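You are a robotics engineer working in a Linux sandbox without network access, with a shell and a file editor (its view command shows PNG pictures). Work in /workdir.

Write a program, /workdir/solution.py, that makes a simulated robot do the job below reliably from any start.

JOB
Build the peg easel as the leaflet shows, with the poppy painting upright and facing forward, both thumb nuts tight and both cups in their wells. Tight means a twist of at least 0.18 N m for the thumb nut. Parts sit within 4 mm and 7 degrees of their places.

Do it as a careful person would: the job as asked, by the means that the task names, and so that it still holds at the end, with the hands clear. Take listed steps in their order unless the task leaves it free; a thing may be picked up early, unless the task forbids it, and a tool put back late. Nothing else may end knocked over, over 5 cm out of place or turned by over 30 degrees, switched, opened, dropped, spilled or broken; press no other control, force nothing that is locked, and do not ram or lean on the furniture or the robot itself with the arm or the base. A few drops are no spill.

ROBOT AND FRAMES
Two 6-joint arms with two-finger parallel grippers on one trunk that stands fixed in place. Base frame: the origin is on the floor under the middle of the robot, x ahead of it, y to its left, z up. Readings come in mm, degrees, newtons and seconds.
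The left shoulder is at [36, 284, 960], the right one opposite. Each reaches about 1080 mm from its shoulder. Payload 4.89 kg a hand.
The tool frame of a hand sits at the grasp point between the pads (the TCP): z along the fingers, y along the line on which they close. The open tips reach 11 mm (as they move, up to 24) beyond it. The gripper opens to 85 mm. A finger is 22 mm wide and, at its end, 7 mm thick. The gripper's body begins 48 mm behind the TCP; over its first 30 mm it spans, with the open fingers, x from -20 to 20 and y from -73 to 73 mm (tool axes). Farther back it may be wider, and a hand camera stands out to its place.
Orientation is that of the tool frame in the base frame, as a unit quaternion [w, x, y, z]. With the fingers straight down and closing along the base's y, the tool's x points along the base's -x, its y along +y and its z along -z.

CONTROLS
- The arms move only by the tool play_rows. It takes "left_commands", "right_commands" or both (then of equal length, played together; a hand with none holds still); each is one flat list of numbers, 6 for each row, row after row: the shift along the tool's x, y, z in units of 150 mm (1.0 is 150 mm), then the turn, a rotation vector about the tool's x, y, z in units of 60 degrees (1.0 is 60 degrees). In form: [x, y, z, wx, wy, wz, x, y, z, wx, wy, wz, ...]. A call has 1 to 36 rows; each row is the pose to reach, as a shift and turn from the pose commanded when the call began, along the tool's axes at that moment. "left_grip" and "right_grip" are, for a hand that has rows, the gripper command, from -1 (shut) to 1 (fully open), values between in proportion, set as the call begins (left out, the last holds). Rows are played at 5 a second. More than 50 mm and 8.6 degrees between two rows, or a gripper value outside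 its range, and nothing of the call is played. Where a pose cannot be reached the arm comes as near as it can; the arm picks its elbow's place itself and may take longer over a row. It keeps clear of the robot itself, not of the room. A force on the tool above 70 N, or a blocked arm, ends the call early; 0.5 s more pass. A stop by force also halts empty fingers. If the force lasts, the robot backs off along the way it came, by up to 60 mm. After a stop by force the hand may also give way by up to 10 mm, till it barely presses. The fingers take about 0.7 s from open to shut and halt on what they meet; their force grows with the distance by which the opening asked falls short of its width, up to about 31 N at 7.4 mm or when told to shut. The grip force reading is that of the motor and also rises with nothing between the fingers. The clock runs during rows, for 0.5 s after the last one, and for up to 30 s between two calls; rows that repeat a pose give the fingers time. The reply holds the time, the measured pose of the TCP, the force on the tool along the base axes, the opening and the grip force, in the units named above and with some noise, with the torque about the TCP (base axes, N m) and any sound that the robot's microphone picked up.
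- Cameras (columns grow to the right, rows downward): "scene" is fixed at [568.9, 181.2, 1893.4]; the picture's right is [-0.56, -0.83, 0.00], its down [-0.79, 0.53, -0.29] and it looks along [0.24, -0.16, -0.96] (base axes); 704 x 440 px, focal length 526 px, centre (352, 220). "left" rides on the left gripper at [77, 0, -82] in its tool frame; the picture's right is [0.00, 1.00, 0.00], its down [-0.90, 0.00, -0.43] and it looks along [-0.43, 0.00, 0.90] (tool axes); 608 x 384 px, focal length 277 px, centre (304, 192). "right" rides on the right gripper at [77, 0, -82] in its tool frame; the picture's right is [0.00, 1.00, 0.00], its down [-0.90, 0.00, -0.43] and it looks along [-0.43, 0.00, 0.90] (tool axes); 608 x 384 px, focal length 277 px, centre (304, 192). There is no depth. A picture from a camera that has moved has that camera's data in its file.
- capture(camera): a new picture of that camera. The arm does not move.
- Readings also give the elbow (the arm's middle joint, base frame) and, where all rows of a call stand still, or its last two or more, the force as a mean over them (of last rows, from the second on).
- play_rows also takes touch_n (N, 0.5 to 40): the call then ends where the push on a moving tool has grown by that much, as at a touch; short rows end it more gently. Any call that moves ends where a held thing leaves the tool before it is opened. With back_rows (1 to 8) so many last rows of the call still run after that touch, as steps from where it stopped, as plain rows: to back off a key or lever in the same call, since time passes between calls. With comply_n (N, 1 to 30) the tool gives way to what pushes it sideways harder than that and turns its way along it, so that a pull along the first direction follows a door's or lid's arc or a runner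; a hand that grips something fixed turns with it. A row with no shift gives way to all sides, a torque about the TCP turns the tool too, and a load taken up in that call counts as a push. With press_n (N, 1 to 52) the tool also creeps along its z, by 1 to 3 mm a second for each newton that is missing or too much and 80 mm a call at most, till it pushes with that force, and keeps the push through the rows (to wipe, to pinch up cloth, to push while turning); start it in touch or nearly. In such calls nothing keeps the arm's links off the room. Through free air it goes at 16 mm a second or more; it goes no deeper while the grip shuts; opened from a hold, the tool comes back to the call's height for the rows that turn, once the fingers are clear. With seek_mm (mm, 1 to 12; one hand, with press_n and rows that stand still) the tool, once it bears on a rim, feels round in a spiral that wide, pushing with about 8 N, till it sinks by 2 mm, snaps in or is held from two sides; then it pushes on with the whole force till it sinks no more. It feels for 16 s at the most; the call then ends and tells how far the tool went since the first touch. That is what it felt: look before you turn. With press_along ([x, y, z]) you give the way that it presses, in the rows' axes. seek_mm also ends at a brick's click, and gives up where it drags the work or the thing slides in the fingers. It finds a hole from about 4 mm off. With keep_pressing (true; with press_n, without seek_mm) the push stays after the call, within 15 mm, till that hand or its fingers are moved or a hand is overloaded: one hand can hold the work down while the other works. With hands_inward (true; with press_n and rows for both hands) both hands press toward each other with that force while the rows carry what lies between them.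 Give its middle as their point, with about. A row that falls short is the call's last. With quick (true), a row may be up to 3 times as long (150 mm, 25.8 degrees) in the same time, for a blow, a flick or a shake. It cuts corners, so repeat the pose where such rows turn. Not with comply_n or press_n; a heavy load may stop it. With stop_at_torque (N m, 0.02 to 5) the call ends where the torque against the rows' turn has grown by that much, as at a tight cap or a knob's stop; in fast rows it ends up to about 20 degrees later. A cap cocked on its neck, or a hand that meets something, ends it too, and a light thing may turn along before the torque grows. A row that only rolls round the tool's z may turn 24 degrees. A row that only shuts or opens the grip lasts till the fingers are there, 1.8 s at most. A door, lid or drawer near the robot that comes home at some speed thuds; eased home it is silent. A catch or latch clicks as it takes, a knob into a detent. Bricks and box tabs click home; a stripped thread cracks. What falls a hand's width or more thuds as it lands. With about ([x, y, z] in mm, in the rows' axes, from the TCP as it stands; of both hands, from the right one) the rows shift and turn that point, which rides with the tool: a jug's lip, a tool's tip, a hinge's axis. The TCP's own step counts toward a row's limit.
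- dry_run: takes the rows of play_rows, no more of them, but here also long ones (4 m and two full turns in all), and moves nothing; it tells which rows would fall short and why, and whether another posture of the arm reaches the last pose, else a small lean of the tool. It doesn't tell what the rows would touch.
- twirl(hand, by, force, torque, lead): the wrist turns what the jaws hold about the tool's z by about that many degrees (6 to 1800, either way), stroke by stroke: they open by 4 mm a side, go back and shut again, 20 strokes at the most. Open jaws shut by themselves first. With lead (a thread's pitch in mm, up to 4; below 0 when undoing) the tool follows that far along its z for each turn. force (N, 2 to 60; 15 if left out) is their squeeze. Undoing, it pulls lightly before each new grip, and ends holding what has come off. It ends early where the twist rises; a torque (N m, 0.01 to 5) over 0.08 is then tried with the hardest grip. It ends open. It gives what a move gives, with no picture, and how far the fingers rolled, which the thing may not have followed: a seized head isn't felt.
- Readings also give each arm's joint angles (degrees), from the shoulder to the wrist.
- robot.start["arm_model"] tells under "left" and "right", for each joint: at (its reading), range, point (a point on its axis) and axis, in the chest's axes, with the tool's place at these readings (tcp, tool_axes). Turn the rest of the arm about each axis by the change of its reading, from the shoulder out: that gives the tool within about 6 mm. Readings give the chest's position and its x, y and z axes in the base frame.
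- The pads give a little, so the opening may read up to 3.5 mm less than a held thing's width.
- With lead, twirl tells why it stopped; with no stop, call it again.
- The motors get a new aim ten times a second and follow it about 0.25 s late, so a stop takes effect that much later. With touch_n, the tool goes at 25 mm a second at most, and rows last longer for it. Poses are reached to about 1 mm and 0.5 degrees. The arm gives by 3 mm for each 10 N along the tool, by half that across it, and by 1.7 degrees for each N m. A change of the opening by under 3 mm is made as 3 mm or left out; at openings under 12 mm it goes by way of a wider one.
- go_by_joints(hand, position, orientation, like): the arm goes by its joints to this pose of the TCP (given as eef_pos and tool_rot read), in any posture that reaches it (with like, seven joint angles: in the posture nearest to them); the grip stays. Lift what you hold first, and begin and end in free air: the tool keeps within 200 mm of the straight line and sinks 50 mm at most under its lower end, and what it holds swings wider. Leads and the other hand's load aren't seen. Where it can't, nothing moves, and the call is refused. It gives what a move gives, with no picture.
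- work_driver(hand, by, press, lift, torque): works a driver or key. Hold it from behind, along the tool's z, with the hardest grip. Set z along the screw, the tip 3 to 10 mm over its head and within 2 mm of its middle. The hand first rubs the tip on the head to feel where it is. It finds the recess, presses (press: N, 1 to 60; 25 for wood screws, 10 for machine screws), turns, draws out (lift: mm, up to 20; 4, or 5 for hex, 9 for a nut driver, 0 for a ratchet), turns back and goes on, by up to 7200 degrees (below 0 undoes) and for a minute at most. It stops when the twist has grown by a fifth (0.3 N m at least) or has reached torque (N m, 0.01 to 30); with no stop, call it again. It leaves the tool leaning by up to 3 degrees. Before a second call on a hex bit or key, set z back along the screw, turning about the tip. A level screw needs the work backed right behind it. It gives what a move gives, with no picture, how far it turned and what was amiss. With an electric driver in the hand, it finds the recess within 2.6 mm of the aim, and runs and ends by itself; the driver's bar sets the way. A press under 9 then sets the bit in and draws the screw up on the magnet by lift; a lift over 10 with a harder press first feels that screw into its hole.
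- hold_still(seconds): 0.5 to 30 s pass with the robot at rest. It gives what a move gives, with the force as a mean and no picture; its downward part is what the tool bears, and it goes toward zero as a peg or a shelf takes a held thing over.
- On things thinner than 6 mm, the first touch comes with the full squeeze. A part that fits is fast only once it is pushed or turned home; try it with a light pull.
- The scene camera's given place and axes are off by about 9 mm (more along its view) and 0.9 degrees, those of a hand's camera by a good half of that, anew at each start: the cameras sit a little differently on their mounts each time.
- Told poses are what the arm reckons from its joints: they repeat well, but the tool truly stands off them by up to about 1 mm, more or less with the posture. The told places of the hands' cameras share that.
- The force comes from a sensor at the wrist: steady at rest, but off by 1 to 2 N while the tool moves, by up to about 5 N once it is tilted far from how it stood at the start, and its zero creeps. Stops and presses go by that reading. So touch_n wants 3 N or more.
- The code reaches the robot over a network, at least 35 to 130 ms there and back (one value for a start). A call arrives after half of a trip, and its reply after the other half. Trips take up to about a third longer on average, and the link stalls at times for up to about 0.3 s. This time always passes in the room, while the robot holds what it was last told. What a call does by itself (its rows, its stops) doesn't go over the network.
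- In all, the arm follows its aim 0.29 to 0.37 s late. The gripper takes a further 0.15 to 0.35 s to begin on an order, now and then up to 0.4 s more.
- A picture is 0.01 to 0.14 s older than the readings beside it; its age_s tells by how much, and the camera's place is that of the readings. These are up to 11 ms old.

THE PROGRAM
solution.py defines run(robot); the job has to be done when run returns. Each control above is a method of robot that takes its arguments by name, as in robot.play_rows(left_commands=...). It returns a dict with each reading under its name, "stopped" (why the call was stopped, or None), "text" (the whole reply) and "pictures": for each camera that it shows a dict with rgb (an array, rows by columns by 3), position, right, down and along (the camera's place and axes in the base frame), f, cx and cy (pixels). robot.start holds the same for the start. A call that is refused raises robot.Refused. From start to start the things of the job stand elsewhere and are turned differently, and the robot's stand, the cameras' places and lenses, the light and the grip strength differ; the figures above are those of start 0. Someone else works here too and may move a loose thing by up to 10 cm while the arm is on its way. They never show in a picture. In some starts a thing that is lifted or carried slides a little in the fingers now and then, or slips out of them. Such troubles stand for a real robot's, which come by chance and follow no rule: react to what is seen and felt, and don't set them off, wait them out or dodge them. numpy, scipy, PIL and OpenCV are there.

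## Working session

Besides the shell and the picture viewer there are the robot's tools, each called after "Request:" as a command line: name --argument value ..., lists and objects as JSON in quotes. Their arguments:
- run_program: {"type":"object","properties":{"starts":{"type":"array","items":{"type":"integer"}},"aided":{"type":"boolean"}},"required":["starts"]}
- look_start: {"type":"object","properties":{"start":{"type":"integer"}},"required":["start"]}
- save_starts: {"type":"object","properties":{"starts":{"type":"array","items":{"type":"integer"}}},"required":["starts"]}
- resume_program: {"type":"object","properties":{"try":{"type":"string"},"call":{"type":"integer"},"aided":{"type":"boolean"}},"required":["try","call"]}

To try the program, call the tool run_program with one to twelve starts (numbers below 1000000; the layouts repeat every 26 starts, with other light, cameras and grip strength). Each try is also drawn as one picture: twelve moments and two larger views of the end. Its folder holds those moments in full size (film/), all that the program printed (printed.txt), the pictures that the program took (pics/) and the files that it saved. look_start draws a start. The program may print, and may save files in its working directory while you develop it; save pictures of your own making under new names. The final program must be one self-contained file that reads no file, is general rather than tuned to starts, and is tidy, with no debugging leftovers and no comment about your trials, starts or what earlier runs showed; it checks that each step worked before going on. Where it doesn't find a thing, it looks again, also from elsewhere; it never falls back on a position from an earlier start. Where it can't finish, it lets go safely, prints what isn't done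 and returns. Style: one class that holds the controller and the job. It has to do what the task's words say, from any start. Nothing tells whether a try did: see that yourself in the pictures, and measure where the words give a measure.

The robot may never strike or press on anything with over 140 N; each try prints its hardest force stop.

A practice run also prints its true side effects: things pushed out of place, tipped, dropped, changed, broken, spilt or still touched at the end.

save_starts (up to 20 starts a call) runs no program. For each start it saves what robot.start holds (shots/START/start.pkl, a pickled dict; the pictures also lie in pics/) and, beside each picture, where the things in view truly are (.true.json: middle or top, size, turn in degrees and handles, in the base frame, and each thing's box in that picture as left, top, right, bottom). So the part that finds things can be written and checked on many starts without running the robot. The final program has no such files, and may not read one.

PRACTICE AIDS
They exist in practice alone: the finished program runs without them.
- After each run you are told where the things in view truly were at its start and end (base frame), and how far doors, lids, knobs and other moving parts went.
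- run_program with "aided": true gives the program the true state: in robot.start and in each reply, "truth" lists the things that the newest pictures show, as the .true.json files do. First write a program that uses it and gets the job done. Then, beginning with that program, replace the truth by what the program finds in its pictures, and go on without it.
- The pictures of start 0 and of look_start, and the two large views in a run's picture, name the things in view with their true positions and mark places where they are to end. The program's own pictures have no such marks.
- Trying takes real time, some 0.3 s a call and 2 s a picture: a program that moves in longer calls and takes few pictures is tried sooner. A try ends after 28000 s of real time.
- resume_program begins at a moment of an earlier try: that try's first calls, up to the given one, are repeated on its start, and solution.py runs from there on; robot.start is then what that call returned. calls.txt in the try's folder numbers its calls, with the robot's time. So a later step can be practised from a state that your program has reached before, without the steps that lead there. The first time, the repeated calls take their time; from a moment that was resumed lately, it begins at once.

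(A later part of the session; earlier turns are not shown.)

```bash
cd /workdir; grep -E "PROBE|F " runs/026_start0/log.txt | head -60; cat dev/t1.py; wc -l src/*.py
```

```text
[952] PROBE start peg [59.2 -7.4 56.7] 117/83 | upr [-60.1   0.  135.8] 89/12 | upr [ 59.9   0.3 136. ] 89/12 | led [  0.2 -10.6  78.4] 89/12 | bas [-0.6 -9.2  9.2] 90/0
[956]     r  {'touch_n': 5} pos [ 762.7 -111.4  836.4] F [-0.3 -3.8 -0.1] T [ 0.28 -0.02  0.12] gap 68.3  
[957]     r  {'right_grip': -1.0} pos [ 762.9 -111.7  836.7] F [ 0.3 -3.5  2.2] T [0.31 0.03 0.22] gap 54.1  
[959] F [ 3.6 -3.3 -2.6]
[960] PROBE ratchet 1.2 0 3 t=1784.8 peg [-59.8  -5.7  56.9] -124/82 | peg [59.2 -5.4 57.1] 122/82 | upr [-60.1   2.  136.3] 89/12 | upr [ 59.9   1.3 136.2] 88/12 | led [ 0.2 -8.7 78.8] 89/12 | bas [-0.6 -7.3  9.6] 89/0
[962] F [ 2.5 -3.4 -1.6]
[963] PROBE ratchet 1.2 0 3 t=1800.5 peg [-59.8  -2.6  56.6] -131/79 | peg [59.2 -5.4 57.1] 122/82 | upr [-60.1   2.  136.3] 89/12 | upr [ 59.9   1.3 136.2] 89/12 | led [ 0.2 -8.7 78.8] 89/12 | bas [-0.6 -7.3  9.6] 89/0
[965] F [ 2.8 -3.9 -2.5]
[966] PROBE ratchet 2.0 -0.25 3 t=1816.3 peg [-59.9  -1.6  56.8] -131/79 | peg [59.2 -5.4 57.1] 119/82 | upr [-60.1   2.  136.3] 89/12 | upr [ 59.9   2.3 136.4] 89/12 | led [-0.8 -8.7 78.8] 89/12 | bas [-0.6 -7.3  9.6] 89/0
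[968] F [ 3.4 -3.5 -1. ]
[969] PROBE ratchet 2.0 -0.25 3 t=1832.1 peg [-59.9  -1.6  56.8] -133/79 | peg [59.2 -5.4 57.1] 121/82 | upr [-60.2   3.  136.5] 89/12 | upr [ 59.9   2.3 136.4] 89/12 | led [ 0.1 -7.7 79.1] 89/12 | bas [-0.6 -7.3  9.6] 89/0
[973] PROBE end peg [-59.9  -1.6  56.8] -130/79 | peg [59.2 -5.4 57.1] 119/82 | upr [-60.1   2.  136.3] 89/12 | upr [ 59.9   2.3 136.4] 89/12 | led [ 0.2 -8.7 78.8] 89/12 | bas [-0.6 -7.3  9.6] 89/0

def run(robot):
    b = wake(robot, '/workdir/runs/025_start0/c0884_install.pkl'); COUNT[0] = 947
    t = b.tasks[11]; cup = [c for c in b.all_of(CUP) if c.seat is None][0]; cup.seat = cup.meant = t.seat; t.part = cup; t.done = True
    b.tasks[7].done = False
    pts = np.vstack([carry(b.where(t.part), ring(3, 6)[0] - 23 * UP) for t in b.tasks[2:4]])
    P = b.look_at('left', b.cloud(b.base)[::6], 340, 1, (35, 50)); b.fit_easel(P)
    L = b.ledge_pose(); end = -1
    T = L @ pinch([end * 87, 0, 5], end * 61, 54)[0].pose
    view = b.vantage('left', pts, 170, (70, 85), coming=[T, T @ shift(z=-60)])
    b.travel('left', view, gap=85); probe(b, 'left', 'start')
    b.travel('right', T @ shift(z=-60), gap=68)
    b.line('right', T, step=8, touch_n=5)
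    b.set_gap('right', 0)
    V = L @ shift(end * 95, 0, 10)
    def at(y, up): return V @ shift(0, y, 2 * up) @ turn('y', end * 1.2 * up) @ inverse(V) @ T
    for a, low, n in ((1.2, 0, 3), (1.2, 0, 3), (2.0, -0.25, 3), (2.0, -0.25, 3)):
        for k in range(2):
            b.play('right', [p for p in (at(-a, 1), at(-a, low), at(a, low), at(a, 1)) for _ in range(n)] * (9 // n))
        log('F', b.force('right')); probe(b, 'left', f'ratchet {a} {low} {n} t={b.reading["t"]}')
    b.play('right', [T] * 2); b.draw_back('right', 68)
    probe(b, 'left', 'end')
   410 src/10_head.py
   335 src/20_arm.py
   192 src/30_see.py
   209 src/40_find.py
   162 src/50_look.py
   149 src/60_plan.py
   148 src/70_hand.py
   266 src/75_mount.py
    94 src/77_nut.py
   151 src/80_job.py
  2116 total
```

```bash
cd /workdir; cat src/75_mount.py src/77_nut.py
```

```text
    # ------------------------------------------------------------ mounting

    def fit_easel(self, pictures, part=None):
        """Fits the base, its uprights and a held or just mounted part to pictures; the first one sets the frame."""
        base = self.base
        base.pose = frame(np.r_[base.pose[:2, 3], self.table.height], UP, base.pose[:3, 1] * [1, 1, 0])
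        unknowns = [self.freedom(base, [3, 3, 0.7, 0.2, 0.2, 1.5])]
        for picture in pictures:
            picture.error = EYE
        unknowns += [self.unknown(vars(p), "error", [1.2, 1.2, 1.2, 0.15, 0.15, 0.15]) for p in pictures[1:]]
        for upright in self.all_of(UPRIGHT):
            if upright.seat is not None and upright is not part:
                upright.seat = upright.meant
                unknowns.append(self.freedom(upright, [0.1, 0.1, 0.4, 0.3, 0.4, 0.3],
                                             upright.seat @ shift(z=SOCKET_DEPTH / 2)))
        if part:
            unknowns.append(self.grip_freedom(part, pictures) if part.seat is None else self.freedom(part, [1, 1, 3, 1, 1, 1]))
        self.fit(pictures, unknowns, (5, 3, 2, 1.5, 1.2))

    def check_easel(self, pictures):
        share, points = self.agreement(pictures, self.base)
        if points > 40 and share < 0.55:
            raise Setback("the easel is not where it was")

    def observe(self, side, earlier=(), afresh=True):
        """Looks with both hands at the easel and at the part in the hand of side."""
        self.check_hold(side)
        thing = self.held[side]
        pictures = [self.capture(side), self.capture(OTHER[side])]
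        if self.in_sight(pictures[1], self.cloud(thing), thing).mean() < 0.05:
            pictures.pop()
        pictures += earlier
        if afresh:
            self.fit_easel(pictures)
            if self.agreement(pictures, self.base)[0] < 0.55:
                self.fit(pictures, [self.freedom(self.base, [8, 8, 0.1, 0.1, 0.1, 4])], (4, 3, 2), slack=14)
            self.fit_grip(side, pictures[:1] if thing.model is CUP else pictures)
        self.fit_easel(pictures, thing)
        self.check_easel(pictures)
        return pictures

    def watch(self, side, task, earlier=()):
        """Brings the free hand's camera to where it sees a held part meet its place; tells whether it could."""
        thing, other = self.held[side], OTHER[side]
        height = min(task.tight + 4, self.height_left(side, task))
        coming = [self.approach(task, task.twin, thing.grip, h) for h in (height, max(height - 25, 0))]
        points = np.vstack([carry(coming[0] @ thing.grip, ring(15, 8)[0] + mouth - depth * UP)
                            for mouth in task.mouths for depth in task.depths])
        eyes = [carry(self.aim[side], LENS[:3, 3])] + [picture.told[:3, 3] for picture in earlier]
        thing.pose = coming[0] @ thing.grip
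        pose = self.vantage(other, points, 160 + 30 * len(task.mouths), task.slants, eyes, coming=coming)
        thing.pose = self.aim[side] @ thing.grip
        if pose is not None:
            self.travel(other, pose, gap=85)
        return pose is not None

    def way(self, task):
        return self.base.pose[:3, :3] @ task.way

    def offsets(self, task, pose):
        """How far a part at pose is from its seat along its way, and how its mouths stand off that way."""
        off = carry(pose, task.mouths) - carry(self.base.pose @ self.seat_of(task, task.twin), task.mouths)
        heights = -off @ self.way(task)
        return heights.mean(), off + np.outer(heights, self.way(task))

    def height_left(self, side, task):
        return self.offsets(task, self.aim[side] @ self.held[side].grip)[0]

    def run_up(self, side, task, height):
        """The joints lag a little behind their aims, so a part always arrives the way that it is to go on."""
        poses = [self.approach(task, task.twin, self.held[side].grip, height + h) for h in (8, 8, 6, 4, 2, 0)]
        self.line(side, poses[0], step=10)
        self.play(side, poses)

    def align(self, side, task):
        """Lines a held part up just short of where it fits tightly, by what the cameras show of both."""
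        thing = self.held[side]
        self.watch(side, task)
        earlier = self.observe(side)[1:]
        for attempt in range(1, 6):
            self.run_up(side, task, task.tight + 4)
            if attempt == 1 and not self.watch(side, task, earlier):
                earlier = []
            self.observe(side, earlier, afresh=attempt == 1)
            misses = self.offsets(task, thing.pose)[1]
            miss = max(length(misses.mean(0)), 0.5 * length(misses).max())
            turned = apart(self.base.pose @ self.seat_of(task, task.twin), thing.pose)[1]
            if miss < task.play + 0.1 * attempt and turned < 0.7 + 0.1 * attempt:
                break

    def advance(self, side, task, height, force, step=3):
        """Moves a held part on along its way till it is height mm short of its seat or meets this force."""
        thing, free = self.held[side], self.force(side)
        aside = self.offsets(task, self.aim[side] @ thing.grip)[1].mean(0)
        goal = shift(*aside) @ self.approach(task, task.twin, thing.grip, height)
        if not self.line(side, goal, step=step, touch_n=force):
            self.ease(side, free)
        self.check_hold(side)

    def press(self, side, task, force, **options):
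        along, free = self.aim[side][:3, :3].T @ self.way(task), self.force(side)
        self.play(side, [self.aim[side]] * 4, press_n=force, press_along=along.tolist(), **options)
        self.ease(side, free)
        self.check_hold(side)

    def withdraw(self, side, task):
        """Draws a held part off the easel, the way it came."""
        height, misses = self.offsets(task, self.aim[side] @ self.held[side].grip)
        if height < task.entry + 12 and length(misses).max() < 30:
            self.line(side, shift(*self.way(task) * (height - task.entry - 14)) @ self.aim[side], step=6)

    def enter(self, side, task, feel):
        """Gets a lined-up part past its mouth, pressing it on or feeling round if it catches; tells whether it is in."""
        inside = task.tight - 3.5
        self.advance(side, task, inside - 3, 5, step=1.5)
        self.observe(side)
        if self.height_left(side, task) > inside and task.model is not PEG:
            self.press(side, task, 8, **({"seek_mm": 3} if feel else {}))
            self.observe(side)
        return self.height_left(side, task) < inside

    def slide_home(self, side, task):
        """Moves a part that is past its mouth on to its seat."""
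        thing = self.held[side]
        short = self.stop_short(task, thing.grip, thing.width)
        for attempt in range(4):
            if task.model is PEG:
                self.advance(side, task, short or -1, 4)
                self.observe(side)
            else:
                self.advance(side, task, short - 3, 6 + 5 * attempt)
            if self.height_left(side, task) < short + 2:
                return
            if task.model is not PEG:
                self.press(side, task, 9 + 4 * attempt, comply_n=2)
                self.observe(side)
                if self.height_left(side, task) < short + 2:
                    return

    def release(self, side, task, height):
        """Books the part in a hand as mounted, height mm short of its seat."""
        thing, self.held[side] = self.held[side], None
        thing.meant, thing.seat = task.seat @ task.twin, self.seat_of(task, task.twin, height)
        task.part = thing

    def bring(self, task):
        """Fetches a part, unless a hand holds it already, and carries it to its place; gives the hand."""
        side = next((s for s in SIDES if self.held[s]), None) or self.fetch(task)
        thing = self.held[side]
        cost, twin = self.seat_option(side, thing, task, thing.grip, thing.width)
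        if cost == np.inf:
            raise Setback(f"the {thing.model.name} sits badly in the fingers")
        task.twin = twin
        self.travel(side, self.approach(task, twin, thing.grip, task.entry + 20))
        self.measure_grip(side)
        return side

    def take_hold_again(self, task, pictures):
        """Grasps a part that sits on the easel but is not home; gives the hand."""
        thing, plans = task.part, []
        for side, grasp in product(SIDES, thing.model.grasps):
            grip = inverse(grasp.pose)
            cost, twin = self.seat_option(side, thing, task, grip, grasp.width)
            if cost < np.inf:
                plans.append(Record(cost=cost + grasp.cost + self.stop_short(task, grip, grasp.width), side=side, twin=twin,
                                    grasp=grasp, opening=grasp.width + 10, pose=self.where(thing) @ inverse(task.twin) @ twin))
        if not plans:
            raise Setback(f"no grasp can reach the {thing.model.name} on the easel")
        plan = min(plans, key=lambda option: option.cost)
        thing.seat, task.twin = thing.seat @ inverse(task.twin) @ plan.twin, plan.twin
        thing.meant = task.seat @ plan.twin
        self.grasp(thing, plan, pictures)
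        task.part = None
        self.watch(plan.side, task)
        self.observe(plan.side)
        return plan.side

    def push_home(self, task):
        """Pushes a peg that sits in its hole the rest of the way, with the tips of the shut fingers."""
        thing = task.part
        grips = [inverse(pinch([0, 0, PEG_HEAD], tilt, 0)[0].pose) for tilt in (0, 15)]
        plans = [(*self.seat_option(side, thing, task, grip, 0), side, grip) for side in SIDES for grip in grips]
        cost, twin, side, grip = min(plans, key=lambda plan: plan[0])
        if cost == np.inf:
            raise Setback("no hand can reach the peg on the easel")
        before = self.approach(task, twin, grip, task.entry + 15)
        self.travel(side, before, gap=0)
        self.line(side, self.approach(task, twin, grip, -1), step=4, touch_n=4)
        self.line(side, before, step=12)
        thing.seat = self.seat_of(task, task.twin)

    def fit_seat(self, task, pictures):
        """Fits how a part sits on the easel, trying all heights at which it may have stuck; tells its likeness."""
        thing, tries = task.part, []
        self.fit_easel(pictures, thing)
        for height in [None, 0, 4, 8, 13, task.tight, task.entry]:
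            if height is not None:
                thing.seat = self.seat_of(task, task.twin, height)
                self.fit(pictures, [self.freedom(thing, [2, 2, 3, 2, 2, 2])], (4, 3, 2, 1.5), slack=5)
            tries.append((self.likeness(pictures, thing), len(tries), thing.seat))
        likeness, _, thing.seat = max(tries)
        if thing.model.round:
            thing.seat = frame(thing.seat[:3, 3], thing.seat[:3, 2], thing.meant[:3, 1])
        return likeness

    def examine(self, task):
        """Looks at a part that was left on the easel and fits how it sits; gives the pictures, or None if it is gone."""
        thing, pictures = task.part, []
        pose, start = self.where(thing), thing.seat
        points = carry(pose, thing.model.cloud[::2])
        points = points[self.room_for_eyes(points, thing)]
        for side in sorted(SIDES, key=lambda s: -SIDES[s] * (pose[1, 3] - self.base.pose[1, 3] + 1)):
            pictures += self.look_at(side, points, 180 + 0.7 * thing.model.radius, 2, (35, 55, 70), thing)
            if pictures and self.fit_seat(task, pictures) > 0.85 * thing.model.enough:
                if self.agreement(pictures, self.base)[0] > 0.55:
                    return pictures
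            thing.seat = start
        return None

    def room_for_eyes(self, points, thing):
        """Which points of a mounted part lie outside the other parts."""
        return np.min([distances(points, self.where(t) @ place, half, is_rod) for t in self.family(self.base)
                       if t is not thing for place, half, is_rod in t.model.solids], axis=0) > 0.5

    def is_home(self, task):
        thing = task.part
        height, misses = self.offsets(task, self.where(thing))
        leaning = angle(thing.seat[:3, 2], thing.meant[:3, 2])
        return abs(height) < 2.4 and length(misses).max() < 2.6 and leaning < 6 and (task.fast or task.model is not NUT)

    def install(self, task):
        """Mounts one part and makes sure that it sits."""
        for _ in range(6):
            if task.part:
                pictures = self.examine(task)
                if pictures is None:
                    thing, task.part = task.part, None
                    self.lose(thing)
                    raise Setback(f"the {task.model.name} is not on the easel")
                if self.is_home(task):
                    return
                if task.model is PEG:
                    self.push_home(task)
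                    continue
                if task.model is NUT and self.offsets(task, self.where(task.part))[0] < THREAD_LENGTH + 3:
                    self.tighten(task, pictures)
                    continue
                side = self.take_hold_again(task, pictures)
            else:
                side = self.bring(task)
            thing = self.held[side]
            for attempt in range(4):
                height, misses = self.offsets(task, thing.pose)
                if height < task.tight - 3.5 and length(misses).max() < 2.6:
                    break
                if attempt == 3:
                    raise Setback(f"the {thing.model.name} does not go in")
                self.withdraw(side, task)
                self.align(side, task)
                if self.enter(side, task, feel=attempt > 0):
                    break
            self.slide_home(side, task)
            self.release(side, task, max(self.height_left(side, task), 0))
            self.draw_back(side, thing.width + 10)
        raise Setback(f"the {task.model.name} does not go home")

    # ------------------------------------------------------------ thumb nuts

    def wrist_roll(self, side, pose):
        """The last joint's angle at a pose, counted so that turning a nut on lowers it."""
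        return SIDES[side] * self.solve_joints(side, pose)[0][5]

    def stroke(self, side, goal, gap, sink=0.0, **options):
        """Sets the fingers and rolls the wrist to the angle goal, sinking by sink mm; tells why it stopped, if it did."""
        degrees = self.wrist_roll(side, self.aim[side]) - goal
        shares = np.linspace(0, 1, 1 + int(np.ceil(abs(degrees) / 23.9)))
        rows = np.outer(shares, [0, 0, sink / 150, 0, 0, degrees / 60])
        options.update({side + "_commands": rows.ravel().tolist(), side + "_grip": gap / 42.5 - 1})
        stopped = self.call("play_rows", **options)["stopped"]
        self.aim[side] = self.tool(side) if stopped else self.aim[side] @ shift(z=sink) @ turn("z", degrees)
        return stopped

    def ledge_pose(self):
        return self.base.pose @ self.seat_of(next(task for task in self.tasks if task.model is LEDGE), EYE)

    def choose_hands(self, task):
        """A hand that can turn a nut all the way round, and a grasp by which the other one holds the ledge meanwhile."""
        plans, rolls = [], [turn("z", roll) for roll in range(0, 360, 45)]
        for side, end, tilt in product(SIDES, (1, -1), (45, 53, 61)):
            tool = self.approach(task, EYE, inverse(NUT_GRASP), 0)
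            twin = turn("z", -self.wrist_roll(side, tool))
            tool = self.approach(task, twin, inverse(NUT_GRASP), 0)
            cost = self.strain(side, [tool, tool @ shift(z=-55)], NUT_OPENING, [task.part])
            for grasp in pinch([87 * end, 0, 5], tilt * end, 54):
                path = [self.ledge_pose() @ grasp.pose @ shift(z=-back) for back in (0, 30, 60)]
                room = min(self.between(self.body(side, tool @ roll, NUT_OPENING), self.other_arm(side, pose))
                           for roll in rolls for pose in path[::2])
                if room > 15:
                    strain = self.strain(OTHER[side], path, LEDGE_OPENING, self.all_of(LEDGE))
                    plans.append(Record(cost=cost + strain + 40 / room - tilt / 30, side=side, twin=twin, end=end, grasp=grasp))
        plan = min((plan for plan in plans if plan.cost < np.inf), key=lambda plan: plan.cost, default=None)
        if plan is None:
            raise Setback("the hands cannot reach the nut and the ledge at once")
        return plan

    def run_down(self, side, height):
        """Turns a nut that is height mm short of its seat till the twist rises twice in a row; tells whether it did."""
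        stops, rolled = 0, 0.0
        while not stops and rolled < 360 * (THREAD_LENGTH + 2) / THREAD_PITCH:
            sink = min(2 * STROKE / 360 * THREAD_PITCH, height)
            stops = int(bool(self.stroke(side, -STROKE, 21, sink, stop_at_torque=0.12)))
            if not stops:
                self.stroke(side, STROKE, NUT_OPENING)
            height, rolled = height - sink, rolled + 2 * STROKE
        for _ in range(4):
            reply = self.call("twirl", hand=side, by=360, force=15, torque=NUT_TORQUE, lead=THREAD_PITCH * (height > 1))
            self.aim[side] = self.tool(side)
            height -= reply["fingers rolled"] / 360 * THREAD_PITCH
            stops = stops + 1 if "twist" in (reply["stopped"] or "") and (reply["fingers rolled"] < 45 or not stops) else 0
            if stops == 2:
                return True
        return False

    def tighten(self, task, pictures):
        """Tightens a nut that sits on its stud.

        The other hand holds the ledge, so that the light easel cannot turn along, and lifts it off the pegs, which
        work their way out under its weight while the easel is handled.
        """
        plan, nut = self.choose_hands(task), task.part
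        side, helper = plan.side, OTHER[plan.side]
        height = float(np.clip(self.offsets(task, self.where(nut))[0], 0, THREAD_LENGTH))
        waiting = self.ledge_pose() @ plan.grasp.pose @ shift(z=-60)
        self.park_other(helper)
        self.travel(helper, waiting, gap=LEDGE_OPENING)
        self.travel(side, self.approach(task, plan.twin, inverse(NUT_GRASP), 55), gap=NUT_OPENING)
        if apart(self.aim[helper], waiting)[0] > 5:
            raise Setback("the arms block each other")
        latest = [self.capture(side), self.capture(helper)]
        self.fit_easel(latest + pictures, nut)
        self.check_easel(latest)
        hold, pivot = self.ledge_pose() @ plan.grasp.pose, self.ledge_pose() @ shift(95 * plan.end, 0, 10)
        try:
            for hand, goal in ((helper, hold), (side, self.approach(task, plan.twin, inverse(NUT_GRASP), height))):
                self.line(hand, goal @ shift(z=-22))
                if self.line(hand, goal, step=5, touch_n=6) and apart(self.tool(hand), goal)[0] > 2.5:
                    raise Setback("the fingers met something at the easel")
            self.stroke(side, STROKE, NUT_OPENING)
            self.set_gap(helper, 0)
            if abs(self.gap(helper) - 53) > 5:
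                raise Setback("the fingers missed the ledge")
            self.play(helper, [pivot @ shift(z=2) @ turn("y", 1.2 * plan.end) @ inverse(pivot) @ hold])
            task.fast = self.run_down(side, height)
            nut.seat = self.seat_of(task, task.twin)
            self.play(helper, [hold])
        finally:
            self.set_gap(side, NUT_OPENING)
            self.draw_back(helper, LEDGE_OPENING)
            self.draw_back(side, NUT_OPENING)
```

```bash
cd /workdir; cat src/10_head.py
```

```text
"""Builds the peg easel of the leaflet with two arms, their hand cameras and their force sensors.

Lengths are in mm, angles in degrees, poses are 4 x 4 matrices. The base is first set with its front
to the robot, for the uprights and the pegs, and then turned round, so that its top leans into reach.
Parts are found by fitting the edges of their models to the pictures.
"""
from functools import lru_cache
from itertools import islice, product
from types import SimpleNamespace as Record

import cv2
import numpy as np
from scipy.sparse.csgraph import dijkstra
from scipy.spatial.transform import Rotation

EYE = np.eye(4)
UP = np.array([0.0, 0.0, 1.0])
SIDES = {"left": 1, "right": -1}
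OTHER = {"left": "right", "right": "left"}


# ---------------------------------------------------------------- poses

def shift(x=0.0, y=0.0, z=0.0):
    pose = np.eye(4)
    pose[:3, 3] = x, y, z
    return pose


def spin(vector):
    pose = np.eye(4)
    pose[:3, :3] = Rotation.from_rotvec(np.radians(vector)).as_matrix()
    return pose


def turn(axis, degrees):
    return spin(np.eye(3)["xyz".index(axis)] * degrees)


def twist(vector):
    return shift(*vector[:3]) @ spin(vector[3:])


def untwist(pose):
    return np.r_[pose[:3, 3], np.degrees(Rotation.from_matrix(pose[:3, :3]).as_rotvec())]


def inverse(pose):
    return np.linalg.inv(pose)


def carry(pose, points):
    return np.asarray(points, float) @ pose[:3, :3].T + pose[:3, 3]


def length(vectors):
    return np.linalg.norm(vectors, axis=-1)


def unit(vectors):
    vectors = np.asarray(vectors, float)
    return vectors / np.maximum(length(vectors), 1e-9)[..., None]


def frame(origin, z, y):
    """The pose at origin with this z axis, and its y axis as near to y as can be."""
    pose = np.eye(4)
    z = unit(z)
    x = unit(np.cross(y, z))
    pose[:3] = np.c_[x, np.cross(z, x), z, origin]
    return pose


def angle(a, b):
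    return np.degrees(np.arccos(np.clip(unit(a) @ unit(b), -1, 1)))


def apart(a, b):
    """Distance and angle between two poses."""
    step = untwist(inverse(a) @ b)
    return length(step[:3]), length(step[3:])


DOWN = turn("y", 180)


# ---------------------------------------------------------------- solids

def box(low, high, place=EYE):
    low, high = np.array(low, float), np.array(high, float)
    return place @ shift(*(low + high) / 2), (high - low) / 2


def rod(bottom, top, radius, place=EYE):
    return place @ shift(z=(bottom + top) / 2), np.array([radius, radius, (top - bottom) / 2])


def dots(points):
    """Points as balls: rows of centre and radius."""
    return np.c_[points, np.zeros(len(points))]


def ring(radius, count):
    """Points, tangents and outward normals of a circle about z."""
    a = (np.arange(count) + 0.5) * 2 * np.pi / count
    out = np.c_[np.cos(a), np.sin(a), 0 * a]
    return out * radius, np.cross(UP, out), out


def round_hole(place, diameter):
    points, tangents, out = ring(diameter / 2, 12 if diameter < 20 else 28)
    return carry(place, points), tangents @ place[:3, :3].T, -out @ place[:3, :3].T, place[:3, 2]


def square_hole(place, width, depth):
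    points, tangents = [], []
    for quarter, (half, off) in enumerate([(width / 2, depth / 2), (depth / 2, width / 2)] * 2):
        side = place @ turn("z", 90 * quarter)
        points.append(carry(side, [[t * half, -off, 0] for t in (-0.7, -0.25, 0.25, 0.7)]))
        tangents.append(np.tile(side[:3, 0], (4, 1)))
    points, tangents = np.vstack(points), np.vstack(tangents)
    return points, tangents, np.cross(place[:3, 2], tangents), place[:3, 2]


def box_edges(place, half):
    """Rows of point, tangent, both face normals and both face widths along the edges of a box."""
    rows = []
    for k in range(3):
        i, j = (k + 1) % 3, (k + 2) % 3
        count = int(np.clip(half[k] / 2, 3, 44))
        for a, b in ((-1, -1), (-1, 1), (1, -1), (1, 1)):
            for t in (np.arange(count) + 0.5) / count * 2 - 1:
                point = np.zeros(3)
                point[[k, i, j]] = t * (half[k] - 1), a * half[i], b * half[j]
                rows.append(np.r_[carry(place, point), place[:3, k], a * place[:3, i], b * place[:3, j],
                                  2 * half[j], 2 * half[i]])
    return np.array(rows)


def rod_edges(place, half, eye):
    """The same rows for the rims of a rod and for its sides as seen from eye."""
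    radius, height = half[0], half[2]
    points, tangents, out = ring(radius, 24 if radius > 5 else 8)
    sizes = np.tile([2 * height, 2 * radius], (len(out), 1))
    rows = [np.c_[points + s * height * UP, tangents, out, 0 * out + s * UP, sizes] for s in (-1, 1)]
    eye = carry(inverse(place), eye)
    if length(eye[:2]) > radius * 1.05:
        for s in (-1, 1):
            a = np.arctan2(eye[1], eye[0]) + s * np.arccos(radius / length(eye[:2]))
            side = np.array([np.cos(a), np.sin(a), 0])
            to_eye = unit(eye * [1, 1, 0] - radius * side)
            rows += [np.r_[radius * side + z * UP, UP, side + to_eye, side - to_eye, 99, 99][None]
                     for z in np.linspace(1.5 - height, height - 1.5, int(0.8 * height)) if height > 2.5]
    rows = np.vstack(rows)
    rows[:, :12] = (rows[:, :12].reshape(-1, 4, 3) @ place[:3, :3].T).reshape(-1, 12)
    rows[:, :3] += place[:3, 3]
    return rows


def hidden(points, eye, place, half, is_rod=False):
    """Which points the solid hides from eye."""
    back = inverse(place)
    start = carry(back, points)
    way = carry(back, eye) - start
    way[np.abs(way) < 1e-9] = 1e-9
    half = half - 0.25
    a, b = (-half - start) / way, (half - start) / way
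    enter, leave = np.minimum(a, b).max(1), np.maximum(a, b).min(1)
    if is_rod:
        square = (way[:, :2] ** 2).sum(1)
        middle = -(start[:, :2] * way[:, :2]).sum(1) / square
        span = np.sqrt(np.maximum(middle ** 2 - ((start[:, :2] ** 2).sum(1) - half[0] ** 2) / square, 0))
        enter, leave = np.maximum(enter, middle - span), np.minimum(leave, middle + span)
    return np.maximum(enter, 0) < np.minimum(leave, 1)


def distances(points, place, half, is_rod=False):
    """Distances from a solid's surface, negative inside."""
    local = np.abs((points - place[:3, 3]) @ place[:3, :3])
    over = np.stack([length(local[..., :2]) - half[0], local[..., 2] - half[2]], -1) if is_rod else local - half
    return length(np.maximum(over, 0)) + np.minimum(over.max(-1), 0)


def resting(attitude, cloud, middle):
    """The pose in this attitude that has middle over the origin and the lowest point of cloud at height 0."""
    return shift(*-carry(attitude, middle)[:2], -carry(attitude, cloud)[:, 2].min()) @ attitude


def shape(name, boxes=(), rods=(), holes=(), rests=(EYE,), lays=(), twins=(EYE,), colour="wood", enough=0.68):
    """A model: its solids, the edges that a picture shows, how it may be found lying (best first), how else
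    it can be laid and its equivalent poses."""
    edges, cloud = [np.zeros((0, 14))], []
    for k, (place, half) in enumerate(boxes):
        rows = box_edges(place, half)
        for other in list(boxes[:k]) + list(boxes[k + 1:]):
            rows = rows[distances(rows[:, :3], *other) > 0.3]
        edges.append(rows)
        cloud += [rows[::3, :3], carry(place, half * (np.indices((2, 2, 2)).reshape(3, -1).T * 2 - 1))]
    for place, half in rods:
        cloud += [carry(place, ring(half[0], 12)[0] + z * half[2] * UP) for z in (-1, 0, 1)]
    cloud = np.vstack(cloud)
    middle = (cloud.min(0) + cloud.max(0)) / 2
    rests, lays = ([resting(attitude, cloud, middle) for attitude in group] for group in (rests, [rests[0], *lays]))
    return Record(name=name, boxes=boxes, rods=rods, holes=holes, edges=np.vstack(edges), cloud=cloud, middle=middle,
                  radius=length(cloud - middle).max(), rests=rests, lays=lays, twins=twins, colour=colour,
                  round=not boxes, solids=[(*s, False) for s in boxes] + [(*s, True) for s in rods], grasps=[],
                  enough=enough)


def outline(model, eye, focal):
    """Points, tangents, outward directions and kinds (0 crease, 1 silhouette, 2 hole) of the visible edges."""
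    rows = np.vstack([model.edges] + [rod_edges(place, half, eye) for place, half in model.rods])
    if model.colour == "metal":
        rows = rows[rows[:, 2] < 0.75 * model.cloud[:, 2].max()]
    sight = eye - rows[:, :3]
    facing = np.c_[(sight * rows[:, 6:9]).sum(1), (sight * rows[:, 9:12]).sum(1)]
    pixels = focal * facing * rows[:, 12:] / (sight ** 2).sum(1)[:, None]
    seen = (facing > 0).any(1) & ~((facing > 0).all(1) & (pixels.min(1) < 2.5))
    rows, facing = rows[seen], facing[seen]
    parts = [(rows[:, :3], rows[:, 3:6], rows[:, 6:9] + rows[:, 9:12], 1 - (facing > 0).all(1))]
    for points, tangents, out, normal in model.holes:
        if unit(eye - points[0]) @ normal > 0.3:
            parts.append((points, tangents, out, np.full(len(points), 2)))
    points, tangents, out, kinds = (np.concatenate(p) for p in zip(*parts))
    seen = ~np.any([hidden(points, eye, *solid) for solid in model.solids], axis=0)
    if model is CUP and eye[2] > 40:
        floor, along, outward = ring(15.45, 28)
        inside = length((floor + (eye - floor) * 29 / (eye[2] - 1))[:, :2]) < 14.5
        seen = np.r_[seen & ((kinds == 2) | (inside.sum() < 9)), inside]
        parts.append((floor + UP, along, outward, np.zeros(len(floor), int)))
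        points, tangents, out, kinds = (np.concatenate(p) for p in zip(*parts))
    return points[seen], tangents[seen], out[seen], kinds[seen]


# ---------------------------------------------------------------- the hand

LENS = frame([76.6, 0, -81.6], [-0.4302, 0, 0.9027], [-0.9027, 0, -0.4302])
SIGHT = frame([0, 0, 12], [0, 0, 12] - LENS[:3, 3], [0, 1, 0])
COMPLIANCE = np.array([0.15, 0.15, 0.3])


def tip(gap):
    """How far the fingertips reach beyond the TCP at this opening."""
    return np.sqrt(57.15 ** 2 - (gap / 2 - 6) ** 2) - 33.15


@lru_cache(maxsize=None)
def hand_balls(gap):
    """Rows of centre and radius of balls that fill the hand, in the tool frame."""
    y, z = gap / 2, tip(gap)
    knuckle = -68 - 20 * (gap / 85) ** 2
    finger = [(x, y + 3.5, z - d, 3.5) for x in (-7.5, 0, 7.5) for d in (3.5, 11, 19, 27, 34)]
    finger += [(x, y + t, z, 0) for x in (-11, 11) for t in (0, 7)]
    finger += [(x, y + 7.5, z - d, 6) for x in (-5, 5) for d in (13, 23, 33)]
    finger += [(x, y + 10, z - 48, 11) for x in (-9, 9)] + [(x, y / 2 + 11, z / 2 - 65, 11) for x in (-9, 9)]
    finger += [(0, y + 23, z - 52, 13), (0, y / 2 + 40, (z - 52 + knuckle) / 2, 14), (0, 56, knuckle, 14),
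               (0, 13, -68, 21), (0, 22, -88, 22), (84, 7, -98, 19)]
    finger = np.array(finger, float)
    body = [(0, 0, -d, 42) for d in (122, 148, 175, 205)] + [(0, 0, -242, 50), (0, 0, -265, 48),
                                                             (-44, 0, -102, 25), (55, 0, -115, 10)]
    return np.vstack([finger, finger * [1, -1, 1, 1], body])


# Shares of the shoulder, the elbow and the wrist's three corners in a ball's centre, and its radius.
ARM_BALLS = np.array([(1 - t, t, -1, 1, 0, 70) for t in (0.3, 0.5, 0.7, 0.85, 1)]
                     + [(0, 1 - t, t, 0, 0, 62 - 16 * t) for t in np.linspace(0, 1, 10)]
                     + [(0, 0, 1 - t, t, 0, 50) for t in (-0.2, 0.3, 0.65, 1)]
                     + [(0, 0, 0, 1 - t, t, 48) for t in (-0.25, 0.5)])


def finger_mask(gap, lens, picture):
    """Where a hand's picture shows its own fingers."""
    y, z = gap / 2, tip(gap)
    pieces = [[(11.5, y - 0.3, z + 0.5), (11.5, y + 8, z + 0.5), (11.5, y - 0.3, z - 38), (11.5, y + 8, z - 38)],
              [(11, y + 2, z - 6), (11, y + 14, z - 6), (11, y + 2, z - 45), (11, y + 16, z - 45)],
              [(20, y + 1, z - 38), (20, y + 18, z - 38), (20, 2, -70), (20, 22, -70)],
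              [(15, y + 8, z - 38), (15, y + 33, z - 43), (15, 70, -72), (15, y + 8, z - 60)]]
    mask = np.zeros(picture.rgb.shape[:2], np.uint8)
    for piece in pieces:
        corners = np.vstack([piece, np.array(piece) * [-1, 1, 1]])
        for side in (1, -1):
            pixels = project(picture, lens, corners * [1, side, 1])[0]
            cv2.fillConvexPoly(mask, cv2.convexHull(np.int32(np.round(pixels))), 1)
    return mask


def pinch(point, tilt, width, place=EYE, cost=0.0):
    """Both grasps whose fingertips end at point, closing along y and leaning by tilt from -z, in the axes of place."""
    tool = place @ shift(*point) @ turn("y", 180 + tilt) @ shift(z=-tip(width))
    return [Record(pose=tool @ turn("z", roll), width=width, cost=cost) for roll in (0, 180)]


def pinches(place, width, depth, spots, tilts):
    """Grasps on a bar along place's x whose top is at place; spots and tilts map values to their costs."""
    grasps = []
    for spot, spot_cost in spots.items():
        for tilt, tilt_cost in tilts.items():
            sin = np.sin(np.radians(tilt))
            point = [spot - min(depth, 20) / 2 * sin, 0, 11 * abs(sin) - depth]
            grasps += pinch(point, tilt, width, place, spot_cost + tilt_cost)
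    return grasps


def leaning(*tilts, each=0.03):
    return {sign * tilt: each * tilt for tilt in tilts for sign in (1, -1)}


# ---------------------------------------------------------------- the kit

LEAN = 12.0
MAST = shift(0, 14.6, 55) @ turn("x", -LEAN)
SOCKET_DEPTH = 36.0
PEG_HEAD = 17.4
BOARD_THICKNESS = 6.0
THREAD_LENGTH, THREAD_PITCH = 7.0, 1.0
NUT_TORQUE = 0.27
NUT_OPENING, LEDGE_OPENING = 34, 68
STROKE = 167.0
STEEP, LEVEL = (45, 60, 72), (65, 80, 90)
ALL_ROUND = [turn("z", a) for a in range(0, 360, 15)]
ON_END = [turn("y", 90), turn("y", -90)]

BASE = shape(
    "base",
    [box((-110, -19, -44.5), (110, 19, 0), MAST), box((-110, -102.5, 16), (110, -54.5, 30))]
    + [box((x - 10.6, -102, 0), (x + 10.6, 102, 16)) for x in (-89.8, 89.8)],
    holes=[square_hole(MAST @ shift(x), 20.7, 16.6) for x in (-60, 60)]
    + [round_hole(shift(x, -78.5, 30), 34.6) for x in (-45, 45)])
UPRIGHT = shape(
    "upright", [box((-10, -8, 0), (10, 8, 240))], [rod(240, 270, 2.5)],
    [round_hole(turn("x", 90 * s) @ shift(0, 56 * s, 8), 7) for s in (1, -1)],
    rests=[turn("x", -90), turn("y", 90)], lays=[turn("y", 90)], twins=[EYE, turn("z", 180)])
LEDGE = shape(
    "ledge", [box((-110, -27, 0), (110, 27, 20)), box((-110, -27, 20), (110, -17.5, 29))],
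    holes=[square_hole(shift(x, 11, z) @ turn("x", a), 20.7, 16.6) for x in (-60, 60) for z, a in ((20, 0), (0, 180))],
    rests=[EYE, turn("x", 169), turn("x", 90), turn("x", -90)], lays=ON_END)
HOLDER = shape(
    "holder", [box((-80, -27, 9), (80, 27, 23)), box((-80, -27, 0), (80, -19.5, 9)), box((-80, 20, 0), (80, 27, 9))],
    holes=[square_hole(shift(x, 11, z) @ turn("x", a), 20.7, 16.6) for x in (-60, 60) for z, a in ((23, 0), (9, 180))],
    rests=[turn("x", a) for a in (0, 180, 90, -90)], lays=ON_END)
RAIL = shape(
    "rail", [box((-80, -12, 0), (80, 12, 16))],
    holes=[round_hole(shift(x, 0, z) @ turn("x", a), 8.6) for x in (-60, 60) for z, a in ((16, 0), (0, 180))],
    rests=[EYE, turn("x", 90)], lays=ON_END, twins=[EYE, turn("z", 180)])
PAINTING = shape("painting", [box((-90, -8, 0), (90, 8, 130))], colour="canvas", enough=0.35)
PEG = shape("peg", rods=[rod(0, PEG_HEAD, 7.7), rod(-23.5, 0, 2.7), rod(-26, -23.5, 1.7)],
            rests=[turn("y", 90), EYE, turn("y", 180)], twins=ALL_ROUND, colour="red", enough=0.5)
NUT = shape("nut", rods=[rod(4, 14, 12.7), rod(0, 4, 8)],
            holes=[round_hole(shift(z=14), 6), round_hole(turn("x", 180), 6)],
            rests=[EYE, turn("y", 40), turn("y", 90), turn("y", 180)], lays=[turn("y", 90)], twins=ALL_ROUND,
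            colour="brass", enough=0.48)
CUP = shape("cup", rods=[rod(0, 30, 16.6)], holes=[round_hole(shift(z=30), 34.1)],
            rests=[EYE, turn("y", 20), turn("y", 90)], lays=[turn("y", 90)], twins=ALL_ROUND, colour="metal",
            enough=0.55)
BLOCK = shape("peg block", [box((-40.5, -13, 0), (40.5, 13, 30))],
              holes=[round_hole(shift(x, 0, 30), 7) for x in (-27, 27)], enough=0.6)
RACK = shape("rack", [box((-60, y - 6, 0), (60, y + 6, 20)) for y in (-15, 15)])
BOARD = shape("parts board", [box((-150, -130, 0), (150, 130, BOARD_THICKNESS)),
                              box((140, -130, BOARD_THICKNESS), (150, 130, 18))], colour="board", enough=0.58)
STOCK = [(BASE, 1), (BOARD, 2), (LEDGE, 1), (HOLDER, 1), (PAINTING, 1), (UPRIGHT, 2), (RAIL, 1), (BLOCK, 1),
         (CUP, 2), (NUT, 2), (PEG, 2)]

BASE.grasps = (pinches(MAST, 38, 30, {0: 0}, leaning(0, 15, 30))
               + pinches(shift(0, -78.5, 30), 48, 20, {0: 1}, leaning(0, 15, 30, 45)))
UPRIGHT.grasps = pinches(frame([0, -8, 0], [0, -1, 0], [-1, 0, 0]), 20, 13.5,
                         {65: 0, 80: 0.3, 100: 0.8, 120: 1.5}, leaning(0, 8, 18, 30, each=0.02))
UPRIGHT.grasps += pinches(frame([10, 0, 0], [1, 0, 0], [0, -1, 0]), 16, 16, {80: 2, 110: 2.5}, leaning(0, 20, 40, each=0.02))
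for end in (1, -1):
    LEDGE.grasps += pinches(shift(z=20), 54, 17.5, {95 * end: 0}, {end * t: 0.01 * t for t in (20, 30, 40)})
LEDGE.grasps += pinches(shift(z=20), 54, 17.5, {0: 0}, leaning(0, 20))
HOLDER.grasps = pinches(shift(z=23), 54, 20, {0: 0, -15: 0.5, 15: 0.5}, leaning(0, 10, 20, 30))
RAIL.grasps = pinches(shift(z=16), 24, 13.5, {0: 0, -20: 0.5, 20: 0.5}, leaning(0, 15, 30))
for bar, (y, z, roll, width, depth) in (
        [(LEDGE, s) for s in ((0, 20, 0, 54, 17), (0, 0, 180, 54, 16), (-27, 14.5, 90, 29, 20), (27, 10, -90, 20, 20))]
        + [(HOLDER, s) for s in ((0, 23, 0, 54, 20), (0, 0, 180, 54, 20), (-27, 11.5, 90, 23, 20), (27, 11.5, -90, 23, 20))]
        + [(RAIL, s) for s in ((0, 16, 0, 24, 13.5), (-12, 8, 90, 16, 20))]):
    for end in (1, -1):
        bar.grasps += pinches(shift(0, y, z) @ turn("x", roll), width, depth, {end * (bar.cloud[:, 0].max() - 25): 4},
                              {end * 45: 0})
PAINTING.grasps = pinches(shift(z=130), 16, 17, {0: 0, -15: 0.5, 15: 0.5}, leaning(0, 10, 20, 30))
for tilt in (0, 20, 40, 55, 65, 80):
    PEG.grasps += pinch([min(11 * np.cos(np.radians(tilt)) - 6, 0.5) * (tilt > 45) - 2 * (25 < tilt < 45), 0, 3.5],
                        tilt, 16, cost=0.015 * tilt)
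for off, tilt in product((0, -5, 5), (0, 20, -20)):
    PEG.grasps += pinch([off, -4, -6 + 11 * abs(np.sin(np.radians(tilt)))], tilt, 44, turn("x", 90), cost=2)
for (spot, width), tilt in product(((9, 16), (3, 16), (-3, 16), (-13, 5.4)), (70, 90, 110)):
    PEG.grasps += pinch([11 * abs(np.cos(np.radians(tilt))) - 5.5, 0, spot], tilt, width, cost=3 - spot / 15)
PEG.grasps += pinch([-3, 0, 8], 130, 16, cost=3)
NUT.grasps = pinch([0, 0, 3], 0, 26) + pinch([-8, 0, 9], 90, 26, cost=2) + pinch([0, 0, 11.5], 180, 26, cost=2)
for tilt, point in ((25, [-3, 0, 7.2]), (45, [-3, 0, 10.3]), (55, [-3, 0, 11.5]), (135, [-3, 0, 4])):
    NUT.grasps += pinch(point, tilt, 26, cost=1)
NUT_GRASP = pinch([0, 0, 5], 0, 26)[0].pose
for tilt in (0, 10, 20, 35, 50):
    sin = np.sin(np.radians(tilt))
    CUP.grasps += pinch([-8 * sin, 0, 14 + 8 * sin], tilt, 34, cost=0.03 * tilt)


# ---------------------------------------------------------------- pictures

def project(picture, lens, points):
    """Pixels and depths of points, seen from the pose lens."""
    local = (np.asarray(points, float) - lens[:3, 3]) @ lens[:3, :3]
    return picture.centre + picture.f * local[..., :2] / np.maximum(local[..., 2:], 1), local[..., 2]


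def sample(image, pixels):
    pixels = np.float32(pixels)
    return cv2.remap(image, pixels[..., 0], pixels[..., 1], cv2.INTER_CUBIC, borderMode=cv2.BORDER_REPLICATE)
```

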